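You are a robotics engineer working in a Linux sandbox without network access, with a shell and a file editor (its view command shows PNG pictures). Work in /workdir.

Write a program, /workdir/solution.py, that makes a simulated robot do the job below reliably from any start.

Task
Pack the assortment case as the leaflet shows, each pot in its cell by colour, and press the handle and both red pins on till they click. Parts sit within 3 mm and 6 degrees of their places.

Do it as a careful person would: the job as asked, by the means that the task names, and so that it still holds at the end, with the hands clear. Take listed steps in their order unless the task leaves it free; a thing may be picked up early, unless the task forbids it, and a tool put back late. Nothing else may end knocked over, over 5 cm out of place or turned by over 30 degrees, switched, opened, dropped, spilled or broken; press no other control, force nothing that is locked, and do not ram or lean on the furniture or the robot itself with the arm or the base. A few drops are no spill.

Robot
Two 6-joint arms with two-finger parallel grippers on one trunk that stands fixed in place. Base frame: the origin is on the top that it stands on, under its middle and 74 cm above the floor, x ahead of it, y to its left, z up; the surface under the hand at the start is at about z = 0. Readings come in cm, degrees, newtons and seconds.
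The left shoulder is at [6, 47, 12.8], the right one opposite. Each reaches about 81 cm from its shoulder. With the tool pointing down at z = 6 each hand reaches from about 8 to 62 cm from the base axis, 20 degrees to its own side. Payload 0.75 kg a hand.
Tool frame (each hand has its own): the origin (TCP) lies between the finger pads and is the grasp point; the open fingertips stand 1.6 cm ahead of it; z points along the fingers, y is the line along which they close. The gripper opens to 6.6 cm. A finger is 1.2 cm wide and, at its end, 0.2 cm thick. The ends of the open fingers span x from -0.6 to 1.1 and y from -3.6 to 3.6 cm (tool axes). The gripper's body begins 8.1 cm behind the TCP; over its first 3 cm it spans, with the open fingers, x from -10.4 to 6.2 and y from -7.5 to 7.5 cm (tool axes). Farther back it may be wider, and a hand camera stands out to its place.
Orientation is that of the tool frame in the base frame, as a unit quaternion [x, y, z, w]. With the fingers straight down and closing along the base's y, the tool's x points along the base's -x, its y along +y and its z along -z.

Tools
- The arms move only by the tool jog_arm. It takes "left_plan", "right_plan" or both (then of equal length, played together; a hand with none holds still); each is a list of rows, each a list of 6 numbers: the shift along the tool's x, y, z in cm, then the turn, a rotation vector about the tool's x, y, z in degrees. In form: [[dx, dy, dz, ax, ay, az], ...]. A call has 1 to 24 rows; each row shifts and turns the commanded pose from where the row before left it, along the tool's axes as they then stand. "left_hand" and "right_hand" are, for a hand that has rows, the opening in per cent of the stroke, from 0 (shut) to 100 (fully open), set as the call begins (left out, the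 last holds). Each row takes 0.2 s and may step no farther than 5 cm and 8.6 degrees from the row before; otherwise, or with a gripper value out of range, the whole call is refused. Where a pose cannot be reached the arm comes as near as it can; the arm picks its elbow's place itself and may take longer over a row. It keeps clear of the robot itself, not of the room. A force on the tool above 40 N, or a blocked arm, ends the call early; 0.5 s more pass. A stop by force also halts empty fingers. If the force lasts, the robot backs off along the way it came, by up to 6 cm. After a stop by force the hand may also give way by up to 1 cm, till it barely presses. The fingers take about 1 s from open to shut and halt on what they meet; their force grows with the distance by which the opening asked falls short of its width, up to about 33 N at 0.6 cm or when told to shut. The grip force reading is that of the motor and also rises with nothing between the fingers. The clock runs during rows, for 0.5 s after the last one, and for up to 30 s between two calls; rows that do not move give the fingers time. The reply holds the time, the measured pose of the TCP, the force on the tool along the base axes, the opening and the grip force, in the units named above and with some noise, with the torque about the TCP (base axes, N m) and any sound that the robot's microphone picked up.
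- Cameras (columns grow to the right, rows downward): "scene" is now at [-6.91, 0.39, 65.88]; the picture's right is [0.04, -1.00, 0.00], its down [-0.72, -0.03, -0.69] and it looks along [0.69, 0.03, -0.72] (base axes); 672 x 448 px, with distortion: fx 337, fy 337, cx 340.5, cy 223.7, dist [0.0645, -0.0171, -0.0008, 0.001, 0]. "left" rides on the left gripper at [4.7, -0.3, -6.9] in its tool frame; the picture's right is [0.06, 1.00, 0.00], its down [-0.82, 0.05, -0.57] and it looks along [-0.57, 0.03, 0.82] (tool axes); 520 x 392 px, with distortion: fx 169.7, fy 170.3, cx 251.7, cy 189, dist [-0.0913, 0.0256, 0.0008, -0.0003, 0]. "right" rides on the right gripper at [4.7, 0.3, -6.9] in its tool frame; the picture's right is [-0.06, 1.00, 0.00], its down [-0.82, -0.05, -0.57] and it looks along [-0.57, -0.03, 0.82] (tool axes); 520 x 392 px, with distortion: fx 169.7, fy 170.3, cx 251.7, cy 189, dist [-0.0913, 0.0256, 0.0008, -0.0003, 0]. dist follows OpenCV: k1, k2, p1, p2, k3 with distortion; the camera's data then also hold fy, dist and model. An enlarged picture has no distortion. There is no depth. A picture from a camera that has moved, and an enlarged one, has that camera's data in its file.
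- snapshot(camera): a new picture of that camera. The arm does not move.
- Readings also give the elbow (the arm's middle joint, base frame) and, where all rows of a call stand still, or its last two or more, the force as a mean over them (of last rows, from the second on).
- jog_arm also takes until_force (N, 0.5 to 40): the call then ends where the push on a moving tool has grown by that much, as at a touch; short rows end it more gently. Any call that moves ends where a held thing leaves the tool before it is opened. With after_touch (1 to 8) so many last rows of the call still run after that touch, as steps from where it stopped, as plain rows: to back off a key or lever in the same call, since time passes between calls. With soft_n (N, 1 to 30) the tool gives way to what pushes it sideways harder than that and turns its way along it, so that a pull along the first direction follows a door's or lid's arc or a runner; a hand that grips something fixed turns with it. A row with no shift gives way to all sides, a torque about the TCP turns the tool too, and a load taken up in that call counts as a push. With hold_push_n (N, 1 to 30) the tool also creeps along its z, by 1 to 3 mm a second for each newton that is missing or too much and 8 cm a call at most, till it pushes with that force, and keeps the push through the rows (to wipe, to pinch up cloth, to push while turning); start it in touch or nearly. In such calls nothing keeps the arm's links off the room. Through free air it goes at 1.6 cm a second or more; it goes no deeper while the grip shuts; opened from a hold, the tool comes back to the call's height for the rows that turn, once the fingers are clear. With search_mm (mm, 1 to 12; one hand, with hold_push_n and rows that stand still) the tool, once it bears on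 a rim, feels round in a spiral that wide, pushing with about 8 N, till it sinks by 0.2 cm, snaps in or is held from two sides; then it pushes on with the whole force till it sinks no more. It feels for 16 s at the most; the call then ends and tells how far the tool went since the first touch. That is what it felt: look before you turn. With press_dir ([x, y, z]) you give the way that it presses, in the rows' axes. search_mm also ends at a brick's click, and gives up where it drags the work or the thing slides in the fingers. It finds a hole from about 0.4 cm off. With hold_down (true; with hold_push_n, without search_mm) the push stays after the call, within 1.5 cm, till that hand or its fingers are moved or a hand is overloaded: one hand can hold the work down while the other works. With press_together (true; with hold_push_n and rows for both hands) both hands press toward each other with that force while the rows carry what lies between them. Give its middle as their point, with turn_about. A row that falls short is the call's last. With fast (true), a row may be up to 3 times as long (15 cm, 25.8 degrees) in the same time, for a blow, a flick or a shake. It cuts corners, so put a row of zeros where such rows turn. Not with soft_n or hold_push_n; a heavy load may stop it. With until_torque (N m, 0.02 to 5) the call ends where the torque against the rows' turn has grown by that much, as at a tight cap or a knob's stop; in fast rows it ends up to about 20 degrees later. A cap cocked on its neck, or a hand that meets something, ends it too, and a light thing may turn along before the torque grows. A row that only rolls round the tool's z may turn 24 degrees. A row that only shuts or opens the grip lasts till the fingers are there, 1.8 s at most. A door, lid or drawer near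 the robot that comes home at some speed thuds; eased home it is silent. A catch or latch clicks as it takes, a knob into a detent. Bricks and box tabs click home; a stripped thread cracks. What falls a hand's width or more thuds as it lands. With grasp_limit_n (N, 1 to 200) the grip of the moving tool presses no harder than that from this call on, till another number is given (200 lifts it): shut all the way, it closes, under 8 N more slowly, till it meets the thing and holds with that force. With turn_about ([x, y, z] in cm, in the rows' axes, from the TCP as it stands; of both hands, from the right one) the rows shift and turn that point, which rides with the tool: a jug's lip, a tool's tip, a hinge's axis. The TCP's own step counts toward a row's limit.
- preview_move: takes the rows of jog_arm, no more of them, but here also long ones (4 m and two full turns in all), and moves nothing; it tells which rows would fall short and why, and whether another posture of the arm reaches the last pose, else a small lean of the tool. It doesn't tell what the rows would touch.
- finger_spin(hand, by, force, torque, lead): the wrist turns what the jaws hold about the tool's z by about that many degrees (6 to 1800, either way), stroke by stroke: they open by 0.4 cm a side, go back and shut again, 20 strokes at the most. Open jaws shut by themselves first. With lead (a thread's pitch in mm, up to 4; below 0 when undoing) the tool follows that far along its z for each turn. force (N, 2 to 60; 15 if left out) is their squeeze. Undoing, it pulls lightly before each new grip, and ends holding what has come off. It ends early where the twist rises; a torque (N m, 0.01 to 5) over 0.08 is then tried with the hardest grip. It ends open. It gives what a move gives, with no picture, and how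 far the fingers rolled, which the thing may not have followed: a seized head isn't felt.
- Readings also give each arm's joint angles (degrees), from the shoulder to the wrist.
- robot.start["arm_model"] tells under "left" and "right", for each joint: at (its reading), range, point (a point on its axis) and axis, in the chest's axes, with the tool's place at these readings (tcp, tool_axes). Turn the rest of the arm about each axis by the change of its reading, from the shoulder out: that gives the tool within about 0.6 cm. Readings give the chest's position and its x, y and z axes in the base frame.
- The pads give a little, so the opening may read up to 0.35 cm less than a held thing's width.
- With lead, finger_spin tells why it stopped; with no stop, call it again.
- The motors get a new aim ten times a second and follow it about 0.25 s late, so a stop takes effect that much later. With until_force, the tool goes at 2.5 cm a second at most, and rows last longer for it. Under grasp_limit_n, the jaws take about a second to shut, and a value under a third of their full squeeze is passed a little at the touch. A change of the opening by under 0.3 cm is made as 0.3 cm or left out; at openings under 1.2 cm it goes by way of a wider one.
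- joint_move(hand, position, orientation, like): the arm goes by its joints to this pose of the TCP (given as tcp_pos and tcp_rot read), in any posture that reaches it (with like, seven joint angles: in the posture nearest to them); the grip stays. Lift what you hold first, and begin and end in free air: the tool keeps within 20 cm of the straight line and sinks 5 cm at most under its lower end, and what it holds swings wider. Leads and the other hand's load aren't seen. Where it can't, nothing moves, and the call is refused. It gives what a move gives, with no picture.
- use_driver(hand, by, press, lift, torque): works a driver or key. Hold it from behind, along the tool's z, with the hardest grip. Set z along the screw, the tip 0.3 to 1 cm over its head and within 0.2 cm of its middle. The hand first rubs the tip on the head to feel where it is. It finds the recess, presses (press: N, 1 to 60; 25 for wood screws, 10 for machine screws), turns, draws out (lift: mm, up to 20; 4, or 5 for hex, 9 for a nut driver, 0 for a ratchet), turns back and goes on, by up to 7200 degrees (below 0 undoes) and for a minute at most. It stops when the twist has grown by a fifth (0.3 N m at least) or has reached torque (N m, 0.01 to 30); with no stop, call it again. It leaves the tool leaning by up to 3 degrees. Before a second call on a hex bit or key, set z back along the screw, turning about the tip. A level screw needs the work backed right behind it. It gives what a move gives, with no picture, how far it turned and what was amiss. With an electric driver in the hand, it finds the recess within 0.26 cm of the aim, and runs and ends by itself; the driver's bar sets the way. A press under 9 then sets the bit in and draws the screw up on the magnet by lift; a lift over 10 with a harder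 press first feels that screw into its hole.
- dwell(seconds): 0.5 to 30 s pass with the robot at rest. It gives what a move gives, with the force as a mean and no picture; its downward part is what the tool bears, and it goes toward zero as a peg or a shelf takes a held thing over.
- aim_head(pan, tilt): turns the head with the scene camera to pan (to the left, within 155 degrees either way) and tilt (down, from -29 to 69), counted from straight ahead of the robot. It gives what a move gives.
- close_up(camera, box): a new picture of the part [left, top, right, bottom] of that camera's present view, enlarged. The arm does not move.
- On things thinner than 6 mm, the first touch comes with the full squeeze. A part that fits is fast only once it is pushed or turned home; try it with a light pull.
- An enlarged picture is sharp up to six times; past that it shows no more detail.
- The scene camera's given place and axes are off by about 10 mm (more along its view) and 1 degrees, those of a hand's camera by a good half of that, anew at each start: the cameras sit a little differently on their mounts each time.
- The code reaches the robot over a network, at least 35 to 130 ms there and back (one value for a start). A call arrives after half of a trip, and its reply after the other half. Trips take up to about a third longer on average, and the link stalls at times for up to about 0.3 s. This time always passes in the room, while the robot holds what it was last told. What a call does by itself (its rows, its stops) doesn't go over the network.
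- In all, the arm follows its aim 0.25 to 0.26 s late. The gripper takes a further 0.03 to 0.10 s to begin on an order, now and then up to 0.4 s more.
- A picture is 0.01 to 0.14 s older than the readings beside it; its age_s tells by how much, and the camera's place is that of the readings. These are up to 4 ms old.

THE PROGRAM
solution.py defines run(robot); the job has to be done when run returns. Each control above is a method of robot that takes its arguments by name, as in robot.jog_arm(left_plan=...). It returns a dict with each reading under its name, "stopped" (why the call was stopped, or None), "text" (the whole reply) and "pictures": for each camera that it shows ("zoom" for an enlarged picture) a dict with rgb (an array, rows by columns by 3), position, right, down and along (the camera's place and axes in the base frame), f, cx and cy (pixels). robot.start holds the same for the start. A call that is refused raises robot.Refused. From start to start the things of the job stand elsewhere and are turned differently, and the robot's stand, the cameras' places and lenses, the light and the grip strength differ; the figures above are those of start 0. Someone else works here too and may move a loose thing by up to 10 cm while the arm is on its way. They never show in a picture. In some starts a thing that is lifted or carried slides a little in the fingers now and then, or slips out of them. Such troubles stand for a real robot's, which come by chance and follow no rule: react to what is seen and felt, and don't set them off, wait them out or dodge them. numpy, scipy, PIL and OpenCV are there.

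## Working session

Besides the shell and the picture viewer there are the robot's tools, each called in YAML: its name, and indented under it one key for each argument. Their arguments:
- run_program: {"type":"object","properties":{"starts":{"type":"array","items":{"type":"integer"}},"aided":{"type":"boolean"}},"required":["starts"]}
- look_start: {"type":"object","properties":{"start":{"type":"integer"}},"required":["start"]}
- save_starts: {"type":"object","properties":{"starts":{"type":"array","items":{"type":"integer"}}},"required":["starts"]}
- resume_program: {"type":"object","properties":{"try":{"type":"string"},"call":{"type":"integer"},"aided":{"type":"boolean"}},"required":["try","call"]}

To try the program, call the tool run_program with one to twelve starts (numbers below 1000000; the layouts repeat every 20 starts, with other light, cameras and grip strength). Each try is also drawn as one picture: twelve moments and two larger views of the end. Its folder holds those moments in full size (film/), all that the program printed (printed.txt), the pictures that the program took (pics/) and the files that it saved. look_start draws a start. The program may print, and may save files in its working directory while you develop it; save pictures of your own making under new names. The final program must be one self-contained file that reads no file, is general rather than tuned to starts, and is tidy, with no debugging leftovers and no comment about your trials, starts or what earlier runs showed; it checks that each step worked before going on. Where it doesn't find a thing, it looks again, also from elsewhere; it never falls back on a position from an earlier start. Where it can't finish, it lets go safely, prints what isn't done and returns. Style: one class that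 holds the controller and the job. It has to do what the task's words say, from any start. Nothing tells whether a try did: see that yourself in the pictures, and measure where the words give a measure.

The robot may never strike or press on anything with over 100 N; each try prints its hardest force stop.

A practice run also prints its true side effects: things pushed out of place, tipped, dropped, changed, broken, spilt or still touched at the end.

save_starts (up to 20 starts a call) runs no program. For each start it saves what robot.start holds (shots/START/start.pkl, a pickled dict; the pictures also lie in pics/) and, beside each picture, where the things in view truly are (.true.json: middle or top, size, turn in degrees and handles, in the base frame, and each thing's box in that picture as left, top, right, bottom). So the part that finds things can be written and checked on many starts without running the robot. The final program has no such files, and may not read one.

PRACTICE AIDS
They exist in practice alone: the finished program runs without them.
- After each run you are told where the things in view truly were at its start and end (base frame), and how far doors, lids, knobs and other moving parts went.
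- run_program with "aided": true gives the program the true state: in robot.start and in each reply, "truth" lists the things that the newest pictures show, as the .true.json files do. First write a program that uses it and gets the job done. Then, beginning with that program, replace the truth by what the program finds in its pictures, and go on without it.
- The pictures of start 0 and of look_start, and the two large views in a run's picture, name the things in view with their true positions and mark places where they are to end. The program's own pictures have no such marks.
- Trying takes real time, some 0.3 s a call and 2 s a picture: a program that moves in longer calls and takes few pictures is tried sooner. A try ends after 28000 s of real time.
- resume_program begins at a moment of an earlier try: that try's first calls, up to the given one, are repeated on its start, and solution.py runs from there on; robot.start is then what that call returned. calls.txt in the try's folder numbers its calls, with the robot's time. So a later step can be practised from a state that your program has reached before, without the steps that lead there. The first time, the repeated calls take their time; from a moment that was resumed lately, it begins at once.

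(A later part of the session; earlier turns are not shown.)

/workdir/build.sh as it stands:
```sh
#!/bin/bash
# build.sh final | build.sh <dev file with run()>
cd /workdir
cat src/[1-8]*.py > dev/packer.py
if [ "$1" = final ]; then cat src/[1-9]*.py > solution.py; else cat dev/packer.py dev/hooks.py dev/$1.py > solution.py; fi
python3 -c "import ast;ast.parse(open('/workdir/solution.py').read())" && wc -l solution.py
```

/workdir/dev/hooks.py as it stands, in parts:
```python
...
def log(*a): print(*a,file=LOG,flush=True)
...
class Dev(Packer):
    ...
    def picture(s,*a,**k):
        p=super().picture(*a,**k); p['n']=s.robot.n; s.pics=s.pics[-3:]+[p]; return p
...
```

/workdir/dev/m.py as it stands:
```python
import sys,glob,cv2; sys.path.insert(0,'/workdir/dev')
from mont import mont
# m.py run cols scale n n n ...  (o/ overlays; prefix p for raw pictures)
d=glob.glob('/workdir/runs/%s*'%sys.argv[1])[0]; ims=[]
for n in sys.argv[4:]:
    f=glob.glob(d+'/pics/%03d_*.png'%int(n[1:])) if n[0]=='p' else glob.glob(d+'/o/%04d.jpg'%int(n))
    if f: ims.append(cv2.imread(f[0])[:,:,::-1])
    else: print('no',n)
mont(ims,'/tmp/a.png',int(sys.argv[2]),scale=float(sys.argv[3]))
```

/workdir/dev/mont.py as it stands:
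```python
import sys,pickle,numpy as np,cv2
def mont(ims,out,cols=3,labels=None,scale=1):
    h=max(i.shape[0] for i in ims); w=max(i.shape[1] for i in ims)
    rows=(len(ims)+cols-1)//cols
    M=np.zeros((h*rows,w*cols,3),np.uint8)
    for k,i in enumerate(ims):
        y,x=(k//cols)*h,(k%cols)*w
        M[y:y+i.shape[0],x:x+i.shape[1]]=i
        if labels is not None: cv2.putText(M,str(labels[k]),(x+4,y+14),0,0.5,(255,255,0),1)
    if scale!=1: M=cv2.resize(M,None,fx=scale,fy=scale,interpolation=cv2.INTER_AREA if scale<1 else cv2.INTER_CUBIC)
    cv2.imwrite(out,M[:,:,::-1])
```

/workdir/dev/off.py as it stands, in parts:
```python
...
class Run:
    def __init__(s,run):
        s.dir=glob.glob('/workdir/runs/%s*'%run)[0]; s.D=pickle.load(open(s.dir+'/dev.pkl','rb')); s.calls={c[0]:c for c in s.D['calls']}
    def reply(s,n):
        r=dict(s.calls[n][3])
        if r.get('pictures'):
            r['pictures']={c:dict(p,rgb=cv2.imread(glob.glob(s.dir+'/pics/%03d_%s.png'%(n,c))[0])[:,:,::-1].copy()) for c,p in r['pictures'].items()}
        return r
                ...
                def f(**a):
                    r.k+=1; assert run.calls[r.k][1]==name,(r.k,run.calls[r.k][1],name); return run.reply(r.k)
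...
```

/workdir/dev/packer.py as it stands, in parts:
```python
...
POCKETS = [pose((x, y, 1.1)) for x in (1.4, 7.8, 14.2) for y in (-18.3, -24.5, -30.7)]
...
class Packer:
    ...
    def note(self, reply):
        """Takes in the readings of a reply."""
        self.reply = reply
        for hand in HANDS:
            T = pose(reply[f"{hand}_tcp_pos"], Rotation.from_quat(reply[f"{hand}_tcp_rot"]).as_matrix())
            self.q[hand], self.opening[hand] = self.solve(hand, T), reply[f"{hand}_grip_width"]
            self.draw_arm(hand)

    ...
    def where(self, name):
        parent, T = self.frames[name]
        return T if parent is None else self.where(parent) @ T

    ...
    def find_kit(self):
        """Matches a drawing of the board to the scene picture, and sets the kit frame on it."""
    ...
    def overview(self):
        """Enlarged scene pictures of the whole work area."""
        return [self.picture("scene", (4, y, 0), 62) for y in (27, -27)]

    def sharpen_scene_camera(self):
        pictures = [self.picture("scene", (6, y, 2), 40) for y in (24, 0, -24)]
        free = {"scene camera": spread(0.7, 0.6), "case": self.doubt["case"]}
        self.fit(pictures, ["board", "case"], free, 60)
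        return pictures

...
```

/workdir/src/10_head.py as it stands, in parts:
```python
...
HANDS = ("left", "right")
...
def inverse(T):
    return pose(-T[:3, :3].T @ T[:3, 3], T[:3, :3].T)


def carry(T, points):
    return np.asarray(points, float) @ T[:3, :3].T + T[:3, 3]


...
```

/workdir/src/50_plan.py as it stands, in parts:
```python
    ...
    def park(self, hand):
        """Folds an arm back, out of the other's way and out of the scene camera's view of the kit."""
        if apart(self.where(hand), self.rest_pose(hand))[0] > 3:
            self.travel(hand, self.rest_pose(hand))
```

```bash
cd /workdir/dev; python3 - <<'E'
s=open('off.py').read()
s=s.replace("s.calls={c[0]:c for c in s.D['calls']}","""s.calls={c[0]:c for c in s.D['calls']}
        fs=sorted((f for f in glob.glob(s.dir+'/pics/*.png') if '/000_' not in f),key=lambda f:int(f.split('/')[-1].split('_')[0]))
        ns=[c[0] for c in s.D['calls'] if c[3].get('pictures')]; s.files=dict(zip(ns,fs[-len(ns):]))""")
s=s.replace("glob.glob(s.dir+'/pics/%03d_%s.png'%(n,c))[0]","s.files[n]")
open('off.py','w').write(s)
s=open('m.py').read()
s=s.replace("glob.glob(d+'/pics/%03d_*.png'%int(n[1:]))","[__import__('off').Run(sys.argv[1]).files[int(n[1:])]]")
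open('m.py','w').write(s)
E
python3 b1.py
```

```text
rms px 0.76 w 4842
rms px 0.64 w 4851
rms px 0.62 w 4907
rms px 0.6 w 4928
rms px 0.6 w 4968
rms px 0.6 w 5023
capz=3.684(0.01) capr=1.639(0.00) jr=1.587(0.01) cr=1.255(0.01) c0=0.475(0.05) nw=0.257(0.01) nz=1.018(0.02) sl=4.782(0.01) ll=9.687(0.01) th=0.145(0.00) dh=2.441(0.02) cx=5.158(0.00) cy=10.083(0.00) wall=0.265(0.01) floor=0.968(0.03) ribg=0.312(0.01) ribt=0.123(0.01) ribd=0.397(0.01) ribz=3.660(0.02) lugx=1.282(0.01) lugy=12.507(0.01) lugz=3.350(0.01) holey=11.407(0.01) holer=0.331(0.01)
```

View /tmp/a.png

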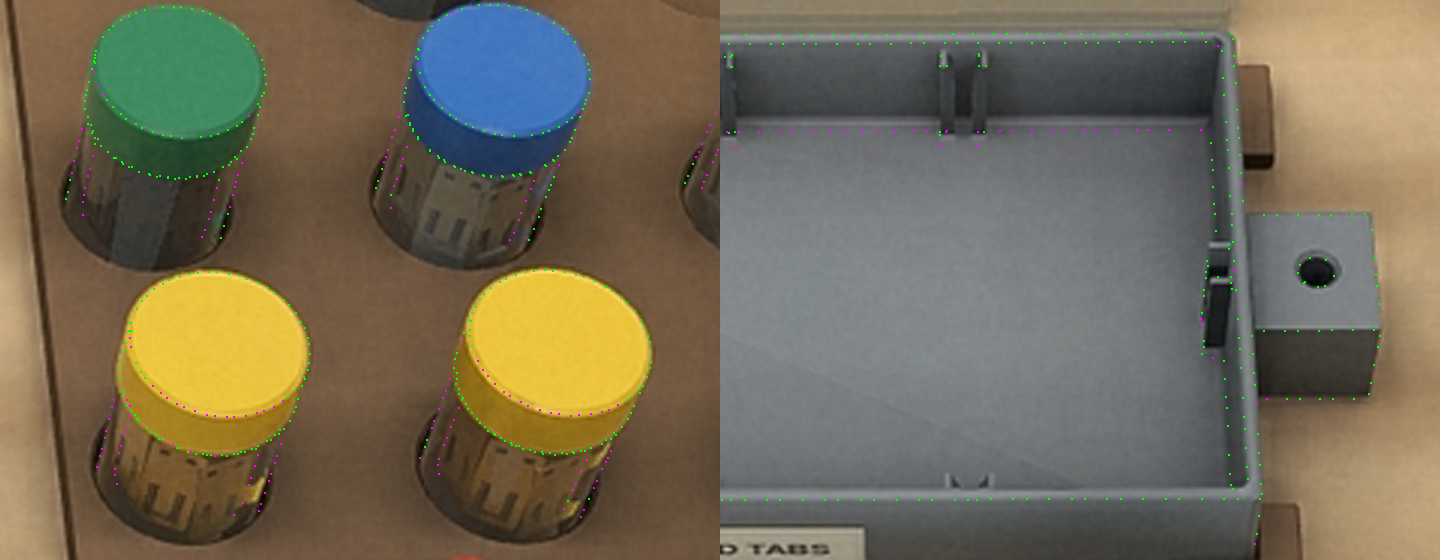

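```bash
cd /workdir; cat > dev/e2.py <<'E'
def trial(p):
    for h in HANDS: p.park(h)
    p.note(p.robot.aim_head(pan=0,tilt=55))
    p.find_kit(); log('kit',inverse(p.where('base'))[:3,3],p.O)
    pics=p.sharpen_scene_camera()
    p.overview(); p.picture('scene',(27,2,14),62)
    T={}
    for x in p.robot.start['truth']+[x for c in p.robot.calls for x in c[3].get('truth') or []]: T[tuple(x['centre'])]=x
    for x in T.values():
        c=np.array(x['centre'])-p.O
        if 'handle' in x['name'] or 'case lid' in x['name'] or ('pot' in x['name'] and min(np.linalg.norm(c-carry(P,2.5*Z)) for P in POCKETS)>.5):
            p.picture('scene',c,30 if 'case lid' in x['name'] else 18); log(p.robot.n,x)
E
./build.sh e2
```

```text
1043 solution.py
```

run_program:
  starts: [1,2,3,5,7,8,9,14]
  aided: true

```text
start 1: the program ran to its end; ended at 19 s after 17 calls; force stops 0; side effects: none; picture: runs/008_start1/film.png
truly, at the start (base frame, cm): long divider middle [47.0, 28.5, 2.3], turned -90.0 degrees; short divider middle [37.0, 31.5, 2.3], turned 0.0 degrees; short divider middle [37.0, 27.5, 2.3], turned 0.0 degrees; short divider middle [37.0, 23.5, 2.3], turned 0.0 degrees; blue-lidded pot middle [39.0, -21.5, 3.6], turned -90.0 degrees; yellow-lidded pot middle [32.6, -15.3, 3.6], turned -90.0 degrees; green-lidded pot middle [45.4, -21.5, 3.6], turned -90.0 degrees; red-lidded pot middle [32.6, -27.7, 3.6], turned -90.0 degrees; red-lidded pot middle [54.0, -31.7, 1.6], turned 79.0 degrees; blue-lidded pot middle [39.0, -27.7, 3.6], turned -90.0 degrees; yellow-lidded pot middle [32.6, -21.5, 3.6], turned -90.0 degrees; green-lidded pot middle [39.0, -15.3, 3.6], turned -90.0 degrees; clear case lid middle [44.0, 3.0, 3.2], turned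 -90.0 degrees; black case handle middle [26.6, 35.5, 1.7], turned 142.0 degrees; red locking pin middle [26.5, -18.7, 4.4], turned -90.0 degrees; red locking pin middle [26.5, -24.3, 4.4], turned -90.0 degrees
truly, at the end (base frame, cm): long divider middle [47.0, 28.5, 2.3], turned -90.0 degrees; short divider middle [37.0, 31.5, 2.3], turned 0.0 degrees; short divider middle [37.0, 27.5, 2.3], turned 0.0 degrees; short divider middle [37.0, 23.5, 2.3], turned 0.0 degrees; blue-lidded pot middle [39.0, -21.5, 3.6], turned -90.0 degrees; yellow-lidded pot middle [32.6, -15.3, 3.6], turned -90.0 degrees; green-lidded pot middle [45.4, -21.5, 3.6], turned -90.0 degrees; red-lidded pot middle [32.6, -27.7, 3.6], turned -90.0 degrees; red-lidded pot middle [54.0, -31.7, 1.6], turned 79.0 degrees; blue-lidded pot middle [39.0, -27.7, 3.6], turned -90.0 degrees; yellow-lidded pot middle [32.6, -21.5, 3.6], turned -90.0 degrees; green-lidded pot middle [39.0, -15.3, 3.6], turned -90.0 degrees; clear case lid middle [44.0, 3.0, 3.2], turned -90.0 degrees; black case handle middle [26.6, 35.5, 1.7], turned 142.0 degrees; red locking pin middle [26.5, -18.7, 4.4], turned -90.0 degrees; red locking pin middle [26.5, -24.3, 4.4], turned -90.0 degrees

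start 2: the program ran to its end; ended at 18 s after 18 calls; force stops 0; side effects: none; picture: runs/008_start2/film.png
truly, at the start (base frame, cm): long divider middle [42.0, 28.5, 2.3], turned -90.0 degrees; short divider middle [32.0, 31.5, 2.3], turned 0.0 degrees; short divider middle [32.0, 27.5, 2.3], turned 0.0 degrees; short divider middle [32.0, 23.5, 2.3], turned 0.0 degrees; blue-lidded pot middle [34.0, -21.5, 3.6], turned -90.0 degrees; yellow-lidded pot middle [27.6, -15.3, 3.6], turned -90.0 degrees; green-lidded pot middle [40.4, -21.5, 3.6], turned -90.0 degrees; red-lidded pot middle [27.5, -37.2, 2.0], turned -156.0 degrees; red-lidded pot middle [41.0, -36.7, 1.6], turned -3.0 degrees; blue-lidded pot middle [34.0, -27.7, 3.6], turned -90.0 degrees; yellow-lidded pot middle [27.6, -21.5, 3.6], turned -90.0 degrees; green-lidded pot middle [34.0, -15.3, 3.6], turned -90.0 degrees; clear case lid middle [39.0, 3.0, 3.2], turned -90.0 degrees; black case handle middle [16.9, 32.0, 1.8], turned -93.0 degrees; red locking pin middle [21.5, -18.7, 4.4], turned -90.0 degrees; red locking pin middle [21.5, -24.3, 4.4], turned -90.0 degrees
truly, at the end (base frame, cm): long divider middle [42.0, 28.5, 2.3], turned -90.0 degrees; short divider middle [32.0, 31.5, 2.3], turned 0.0 degrees; short divider middle [32.0, 27.5, 2.3], turned 0.0 degrees; short divider middle [32.0, 23.5, 2.3], turned 0.0 degrees; blue-lidded pot middle [34.0, -21.5, 3.6], turned -90.0 degrees; yellow-lidded pot middle [27.6, -15.3, 3.6], turned -90.0 degrees; green-lidded pot middle [40.4, -21.5, 3.6], turned -90.0 degrees; red-lidded pot middle [27.5, -37.2, 2.0], turned -156.0 degrees; red-lidded pot middle [41.0, -36.7, 1.6], turned -3.0 degrees; blue-lidded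 pot middle [34.0, -27.7, 3.6], turned -90.0 degrees; yellow-lidded pot middle [27.6, -21.5, 3.6], turned -90.0 degrees; green-lidded pot middle [34.0, -15.3, 3.6], turned -90.0 degrees; clear case lid middle [39.0, 3.0, 3.2], turned -90.0 degrees; black case handle middle [16.9, 32.0, 1.8], turned -93.0 degrees; red locking pin middle [21.5, -18.7, 4.4], turned -90.0 degrees; red locking pin middle [21.5, -24.3, 4.4], turned -90.0 degrees

start 3: the program ran to its end; ended at 20 s after 19 calls; force stops 0; side effects: none; picture: runs/008_start3/film.png
truly, at the start (base frame, cm): long divider middle [47.0, 28.5, 2.3], turned -90.0 degrees; short divider middle [37.0, 31.5, 2.3], turned 0.0 degrees; short divider middle [37.0, 27.5, 2.3], turned 0.0 degrees; short divider middle [37.0, 23.5, 2.3], turned 0.0 degrees; blue-lidded pot middle [39.0, -21.5, 3.6], turned -90.0 degrees; yellow-lidded pot middle [32.6, -15.3, 3.6], turned -90.0 degrees; green-lidded pot middle [45.4, -21.5, 3.6], turned -90.0 degrees; red-lidded pot middle [29.1, -32.8, 3.4], turned 160.0 degrees; red-lidded pot middle [44.9, -32.4, 3.4], turned 98.0 degrees; blue-lidded pot middle [38.4, -32.9, 3.4], turned 92.0 degrees; yellow-lidded pot middle [32.6, -21.5, 3.6], turned -90.0 degrees; green-lidded pot middle [39.0, -15.3, 3.6], turned -90.0 degrees; clear case lid middle [44.0, 3.0, 3.2], turned -90.0 degrees; black case handle middle [22.3, 21.7, 1.4], turned 127.0 degrees; red locking pin middle [26.5, -18.7, 4.4], turned -90.0 degrees; red locking pin middle [26.5, -24.3, 4.4], turned -90.0 degrees
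truly, at the end (base frame, cm): long divider middle [47.0, 28.5, 2.3], turned -90.0 degrees; short divider middle [37.0, 31.5, 2.3], turned 0.0 degrees; short divider middle [37.0, 27.5, 2.3], turned 0.0 degrees; short divider middle [37.0, 23.5, 2.3], turned 0.0 degrees; blue-lidded pot middle [39.0, -21.5, 3.6], turned -90.0 degrees; yellow-lidded pot middle [32.6, -15.3, 3.6], turned -90.0 degrees; green-lidded pot middle [45.4, -21.5, 3.6], turned -90.0 degrees; red-lidded pot middle [29.1, -32.8, 3.4], turned 160.0 degrees; red-lidded pot middle [44.9, -32.4, 3.4], turned 98.0 degrees; blue-lidded pot middle [38.4, -32.9, 3.4], turned 92.0 degrees; yellow-lidded pot middle [32.6, -21.5, 3.6], turned -90.0 degrees; green-lidded pot middle [39.0, -15.3, 3.6], turned -90.0 degrees; clear case lid middle [44.0, 3.0, 3.2], turned -90.0 degrees; black case handle middle [22.3, 21.7, 1.4], turned 127.0 degrees; red locking pin middle [26.5, -18.7, 4.4], turned -90.0 degrees; red locking pin middle [26.5, -24.3, 4.4], turned -90.0 degrees

start 5: the program ran to its end; ended at 19 s after 18 calls; force stops 0; side effects: none; picture: runs/008_start5/film.png
truly, at the start (base frame, cm): long divider middle [47.0, 28.5, 2.3], turned -90.0 degrees; short divider middle [37.0, 31.5, 2.3], turned 0.0 degrees; short divider middle [37.0, 27.5, 2.3], turned 0.0 degrees; short divider middle [37.0, 23.5, 2.3], turned 0.0 degrees; blue-lidded pot middle [39.0, -21.5, 3.6], turned -90.0 degrees; yellow-lidded pot middle [32.6, -15.3, 3.6], turned -90.0 degrees; green-lidded pot middle [49.3, -24.4, 3.4], turned -22.0 degrees; red-lidded pot middle [32.6, -27.7, 3.6], turned -90.0 degrees; red-lidded pot middle [45.8, -31.8, 3.4], turned -90.0 degrees; blue-lidded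 pot middle [39.0, -27.7, 3.6], turned -90.0 degrees; yellow-lidded pot middle [32.6, -21.5, 3.6], turned -90.0 degrees; green-lidded pot middle [39.0, -15.3, 3.6], turned -90.0 degrees; clear case lid middle [44.0, 3.0, 3.2], turned -90.0 degrees; black case handle middle [23.5, 22.7, 1.5], turned -90.0 degrees; red locking pin middle [26.5, -18.7, 4.4], turned -90.0 degrees; red locking pin middle [26.5, -24.3, 4.4], turned -90.0 degrees
truly, at the end (base frame, cm): long divider middle [47.0, 28.5, 2.3], turned -90.0 degrees; short divider middle [37.0, 31.5, 2.3], turned 0.0 degrees; short divider middle [37.0, 27.5, 2.3], turned 0.0 degrees; short divider middle [37.0, 23.5, 2.3], turned 0.0 degrees; blue-lidded pot middle [39.0, -21.5, 3.6], turned -90.0 degrees; yellow-lidded pot middle [32.6, -15.3, 3.6], turned -90.0 degrees; green-lidded pot middle [49.3, -24.4, 3.4], turned -22.0 degrees; red-lidded pot middle [32.6, -27.7, 3.6], turned -90.0 degrees; red-lidded pot middle [45.8, -31.8, 3.4], turned -90.0 degrees; blue-lidded pot middle [39.0, -27.7, 3.6], turned -90.0 degrees; yellow-lidded pot middle [32.6, -21.5, 3.6], turned -90.0 degrees; green-lidded pot middle [39.0, -15.3, 3.6], turned -90.0 degrees; clear case lid middle [44.0, 3.0, 3.2], turned -90.0 degrees; black case handle middle [23.5, 22.7, 1.5], turned -90.0 degrees; red locking pin middle [26.5, -18.7, 4.4], turned -90.0 degrees; red locking pin middle [26.5, -24.3, 4.4], turned -90.0 degrees

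start 7: the program ran to its end; ended at 19 s after 16 calls; force stops 0; side effects: none; picture: runs/008_start7/film.png
truly, at the start (base frame, cm): long divider middle [47.0, 18.5, 2.3], turned -90.0 degrees; short divider middle [37.0, 21.5, 2.3], turned 0.0 degrees; short divider middle [37.0, 17.5, 2.3], turned 0.0 degrees; short divider middle [37.0, 13.5, 2.3], turned 0.0 degrees; blue-lidded pot middle [39.0, -31.5, 3.6], turned -90.0 degrees; yellow-lidded pot middle [32.6, -25.3, 3.6], turned -90.0 degrees; green-lidded pot middle [45.4, -31.5, 3.6], turned -90.0 degrees; red-lidded pot middle [32.6, -37.7, 3.6], turned -90.0 degrees; red-lidded pot middle [43.1, -47.4, 2.0], turned 3.0 degrees; blue-lidded pot middle [39.0, -37.7, 3.6], turned -90.0 degrees; yellow-lidded pot middle [32.6, -31.5, 3.6], turned -90.0 degrees; green-lidded pot middle [39.0, -25.3, 3.6], turned -90.0 degrees; clear case lid middle [44.0, -7.0, 3.2], turned -90.0 degrees; black case handle middle [23.5, 18.1, 1.7], turned 110.0 degrees; red locking pin middle [26.5, -28.7, 4.4], turned -90.0 degrees; red locking pin middle [26.5, -34.3, 4.4], turned -90.0 degrees
truly, at the end (base frame, cm): long divider middle [47.0, 18.5, 2.3], turned -90.0 degrees; short divider middle [37.0, 21.5, 2.3], turned 0.0 degrees; short divider middle [37.0, 17.5, 2.3], turned 0.0 degrees; short divider middle [37.0, 13.5, 2.3], turned 0.0 degrees; blue-lidded pot middle [39.0, -31.5, 3.6], turned -90.0 degrees; yellow-lidded pot middle [32.6, -25.3, 3.6], turned -90.0 degrees; green-lidded pot middle [45.4, -31.5, 3.6], turned -90.0 degrees; red-lidded pot middle [32.6, -37.7, 3.6], turned -90.0 degrees; red-lidded pot middle [43.1, -47.4, 2.0], turned 3.0 degrees; blue-lidded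 pot middle [39.0, -37.7, 3.6], turned -90.0 degrees; yellow-lidded pot middle [32.6, -31.5, 3.6], turned -90.0 degrees; green-lidded pot middle [39.0, -25.3, 3.6], turned -90.0 degrees; clear case lid middle [44.0, -7.0, 3.2], turned -90.0 degrees; black case handle middle [23.5, 18.1, 1.7], turned 110.0 degrees; red locking pin middle [26.5, -28.7, 4.4], turned -90.0 degrees; red locking pin middle [26.5, -34.3, 4.4], turned -90.0 degrees

start 8: the program ran to its end; ended at 18 s after 17 calls; force stops 0; side effects: none; picture: runs/008_start8/film.png
truly, at the start (base frame, cm): long divider middle [47.0, 33.5, 2.3], turned -90.0 degrees; short divider middle [37.0, 36.5, 2.3], turned 0.0 degrees; short divider middle [37.0, 32.5, 2.3], turned 0.0 degrees; short divider middle [37.0, 28.5, 2.3], turned 0.0 degrees; blue-lidded pot middle [39.0, -16.5, 3.6], turned -90.0 degrees; yellow-lidded pot middle [32.6, -10.3, 3.6], turned -90.0 degrees; green-lidded pot middle [45.4, -16.5, 3.6], turned -90.0 degrees; red-lidded pot middle [32.6, -22.7, 3.6], turned -90.0 degrees; red-lidded pot middle [41.0, -31.5, 1.6], turned -178.0 degrees; blue-lidded pot middle [39.0, -22.7, 3.6], turned -90.0 degrees; yellow-lidded pot middle [32.6, -16.5, 3.6], turned -90.0 degrees; green-lidded pot middle [39.0, -10.3, 3.6], turned -90.0 degrees; clear case lid middle [45.4, 7.0, 3.2], turned 88.0 degrees; black case handle middle [27.2, 35.1, 1.7], turned 71.0 degrees; red locking pin middle [26.5, -13.7, 4.4], turned -90.0 degrees; red locking pin middle [26.5, -19.3, 4.4], turned -90.0 degrees
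truly, at the end (base frame, cm): long divider middle [47.0, 33.5, 2.3], turned -90.0 degrees; short divider middle [37.0, 36.5, 2.3], turned 0.0 degrees; short divider middle [37.0, 32.5, 2.3], turned 0.0 degrees; short divider middle [37.0, 28.5, 2.3], turned 0.0 degrees; blue-lidded pot middle [39.0, -16.5, 3.6], turned -90.0 degrees; yellow-lidded pot middle [32.6, -10.3, 3.6], turned -90.0 degrees; green-lidded pot middle [45.4, -16.5, 3.6], turned -90.0 degrees; red-lidded pot middle [32.6, -22.7, 3.6], turned -90.0 degrees; red-lidded pot middle [41.0, -31.5, 1.6], turned -178.0 degrees; blue-lidded pot middle [39.0, -22.7, 3.6], turned -90.0 degrees; yellow-lidded pot middle [32.6, -16.5, 3.6], turned -90.0 degrees; green-lidded pot middle [39.0, -10.3, 3.6], turned -90.0 degrees; clear case lid middle [45.4, 7.0, 3.2], turned 88.0 degrees; black case handle middle [27.2, 35.1, 1.7], turned 71.0 degrees; red locking pin middle [26.5, -13.7, 4.4], turned -90.0 degrees; red locking pin middle [26.5, -19.3, 4.4], turned -90.0 degrees

start 9: the program ran to its end; ended at 19 s after 19 calls; force stops 0; side effects: none; picture: runs/008_start9/film.png
truly, at the start (base frame, cm): long divider middle [42.0, 33.5, 2.3], turned -90.0 degrees; short divider middle [32.0, 36.5, 2.3], turned 0.0 degrees; short divider middle [32.0, 32.5, 2.3], turned 0.0 degrees; short divider middle [32.0, 28.5, 2.3], turned 0.0 degrees; blue-lidded pot middle [34.0, -16.5, 3.6], turned -90.0 degrees; yellow-lidded pot middle [27.6, -10.3, 3.6], turned -90.0 degrees; green-lidded pot middle [40.4, -16.5, 3.6], turned -90.0 degrees; red-lidded pot middle [30.0, -32.3, 2.0], turned 134.0 degrees; red-lidded pot middle [43.1, -27.5, 3.4], turned -88.0 degrees; blue-lidded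 pot middle [37.3, -31.5, 1.6], turned 175.0 degrees; yellow-lidded pot middle [27.6, -16.5, 3.6], turned -90.0 degrees; green-lidded pot middle [34.0, -10.3, 3.6], turned -90.0 degrees; clear case lid middle [39.0, 8.0, 3.2], turned -90.0 degrees; black case handle middle [21.3, 36.3, 1.7], turned 164.0 degrees; red locking pin middle [21.5, -13.7, 4.4], turned -90.0 degrees; red locking pin middle [21.5, -19.3, 4.4], turned -90.0 degrees
truly, at the end (base frame, cm): long divider middle [42.0, 33.5, 2.3], turned -90.0 degrees; short divider middle [32.0, 36.5, 2.3], turned 0.0 degrees; short divider middle [32.0, 32.5, 2.3], turned 0.0 degrees; short divider middle [32.0, 28.5, 2.3], turned 0.0 degrees; blue-lidded pot middle [34.0, -16.5, 3.6], turned -90.0 degrees; yellow-lidded pot middle [27.6, -10.3, 3.6], turned -90.0 degrees; green-lidded pot middle [40.4, -16.5, 3.6], turned -90.0 degrees; red-lidded pot middle [30.0, -32.3, 2.0], turned 134.0 degrees; red-lidded pot middle [43.1, -27.5, 3.4], turned -88.0 degrees; blue-lidded pot middle [37.3, -31.5, 1.6], turned 175.0 degrees; yellow-lidded pot middle [27.6, -16.5, 3.6], turned -90.0 degrees; green-lidded pot middle [34.0, -10.3, 3.6], turned -90.0 degrees; clear case lid middle [39.0, 8.0, 3.2], turned -90.0 degrees; black case handle middle [21.3, 36.3, 1.7], turned 164.0 degrees; red locking pin middle [21.5, -13.7, 4.4], turned -90.0 degrees; red locking pin middle [21.5, -19.3, 4.4], turned -90.0 degrees

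start 14: the program ran to its end; ended at 20 s after 18 calls; force stops 0; side effects: none; picture: runs/008_start14/film.png
truly, at the start (base frame, cm): long divider middle [42.0, 28.5, 2.3], turned -90.0 degrees; short divider middle [32.0, 31.5, 2.3], turned 0.0 degrees; short divider middle [32.0, 27.5, 2.3], turned 0.0 degrees; short divider middle [32.0, 23.5, 2.3], turned 0.0 degrees; blue-lidded pot middle [34.0, -21.5, 3.6], turned -90.0 degrees; yellow-lidded pot middle [27.6, -15.3, 3.6], turned -90.0 degrees; green-lidded pot middle [49.6, -20.6, 1.6], turned 88.0 degrees; red-lidded pot middle [27.6, -27.7, 3.6], turned -90.0 degrees; red-lidded pot middle [35.8, -35.6, 1.6], turned 1.0 degrees; blue-lidded pot middle [34.0, -27.7, 3.6], turned -90.0 degrees; yellow-lidded pot middle [27.6, -21.5, 3.6], turned -90.0 degrees; green-lidded pot middle [34.0, -15.3, 3.6], turned -90.0 degrees; clear case lid middle [39.0, 3.0, 3.2], turned -90.0 degrees; black case handle middle [23.7, 34.1, 1.7], turned 17.0 degrees; red locking pin middle [21.5, -18.7, 4.4], turned -90.0 degrees; red locking pin middle [21.5, -24.3, 4.4], turned -90.0 degrees
truly, at the end (base frame, cm): long divider middle [42.0, 28.5, 2.3], turned -90.0 degrees; short divider middle [32.0, 31.5, 2.3], turned 0.0 degrees; short divider middle [32.0, 27.5, 2.3], turned 0.0 degrees; short divider middle [32.0, 23.5, 2.3], turned 0.0 degrees; blue-lidded pot middle [34.0, -21.5, 3.6], turned -90.0 degrees; yellow-lidded pot middle [27.6, -15.3, 3.6], turned -90.0 degrees; green-lidded pot middle [49.6, -20.6, 1.6], turned 88.0 degrees; red-lidded pot middle [27.6, -27.7, 3.6], turned -90.0 degrees; red-lidded pot middle [35.8, -35.6, 1.6], turned 1.0 degrees; blue-lidded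 pot middle [34.0, -27.7, 3.6], turned -90.0 degrees; yellow-lidded pot middle [27.6, -21.5, 3.6], turned -90.0 degrees; green-lidded pot middle [34.0, -15.3, 3.6], turned -90.0 degrees; clear case lid middle [39.0, 3.0, 3.2], turned -90.0 degrees; black case handle middle [23.7, 34.1, 1.7], turned 17.0 degrees; red locking pin middle [21.5, -18.7, 4.4], turned -90.0 degrees; red locking pin middle [21.5, -24.3, 4.4], turned -90.0 degrees
```

```bash
cd /workdir; for d in runs/0{08,09,10,11,12,13,14,15}*; do echo $d $(grep -h 'kit\|END' $d/log.txt) $(date -r $d/log.txt +%T); done
```

```text
runs/008_start1 kit [29.5 3.5 0. ] [31.2 3. 0. ] END calls 17 sim t 16.9 real 25 cpu 1 15:43:34
runs/008_start14 kit [25.5 4. 0. ] [26.2 3. 0. ] END calls 18 sim t 17.6 real 24 cpu 1 15:43:50
runs/008_start2 kit [25.5 3.5 0. ] [26.2 3. 0. ] END calls 18 sim t 16.2 real 24 cpu 1 15:43:33
runs/008_start3 kit [31. 1.5 0. ] [31.2 3. 0. ] END calls 19 sim t 16.9 real 25 cpu 1 15:43:54
runs/008_start5 kit [31.5 4. 0. ] [31.2 3. 0. ] END calls 18 sim t 17.2 real 23 cpu 1 15:43:52
runs/008_start7 kit [30.5 -6.5 0. ] [31.2 -7. 0. ] END calls 16 sim t 16.6 real 22 cpu 1 15:43:50
runs/008_start8 kit [29.22 8.52 0. ] [31.2 8. 0. ] END calls 17 sim t 16.6 real 24 cpu 2 15:43:33
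runs/008_start9 kit [27.35 9.55 0. ] [26.2 8. 0. ] END calls 19 sim t 16.5 real 26 cpu 1 15:43:35
runs/009*
runs/010*
runs/011*
runs/012*
runs/013*
runs/014*
runs/015*grep: runs/009*/log.txt: No such file or directory
date: 'runs/009*/log.txt': No such file or directory
grep: runs/010*/log.txt: No such file or directory
date: 'runs/010*/log.txt': No such file or directory
grep: runs/011*/log.txt: No such file or directory
date: 'runs/011*/log.txt': No such file or directory
grep: runs/012*/log.txt: No such file or directory
date: 'runs/012*/log.txt': No such file or directory
grep: runs/013*/log.txt: No such file or directory
date: 'runs/013*/log.txt': No such file or directory
grep: runs/014*/log.txt: No such file or directory
date: 'runs/014*/log.txt': No such file or directory
grep: runs/015*/log.txt: No such file or directory
date: 'runs/015*/log.txt': No such file or directory
```

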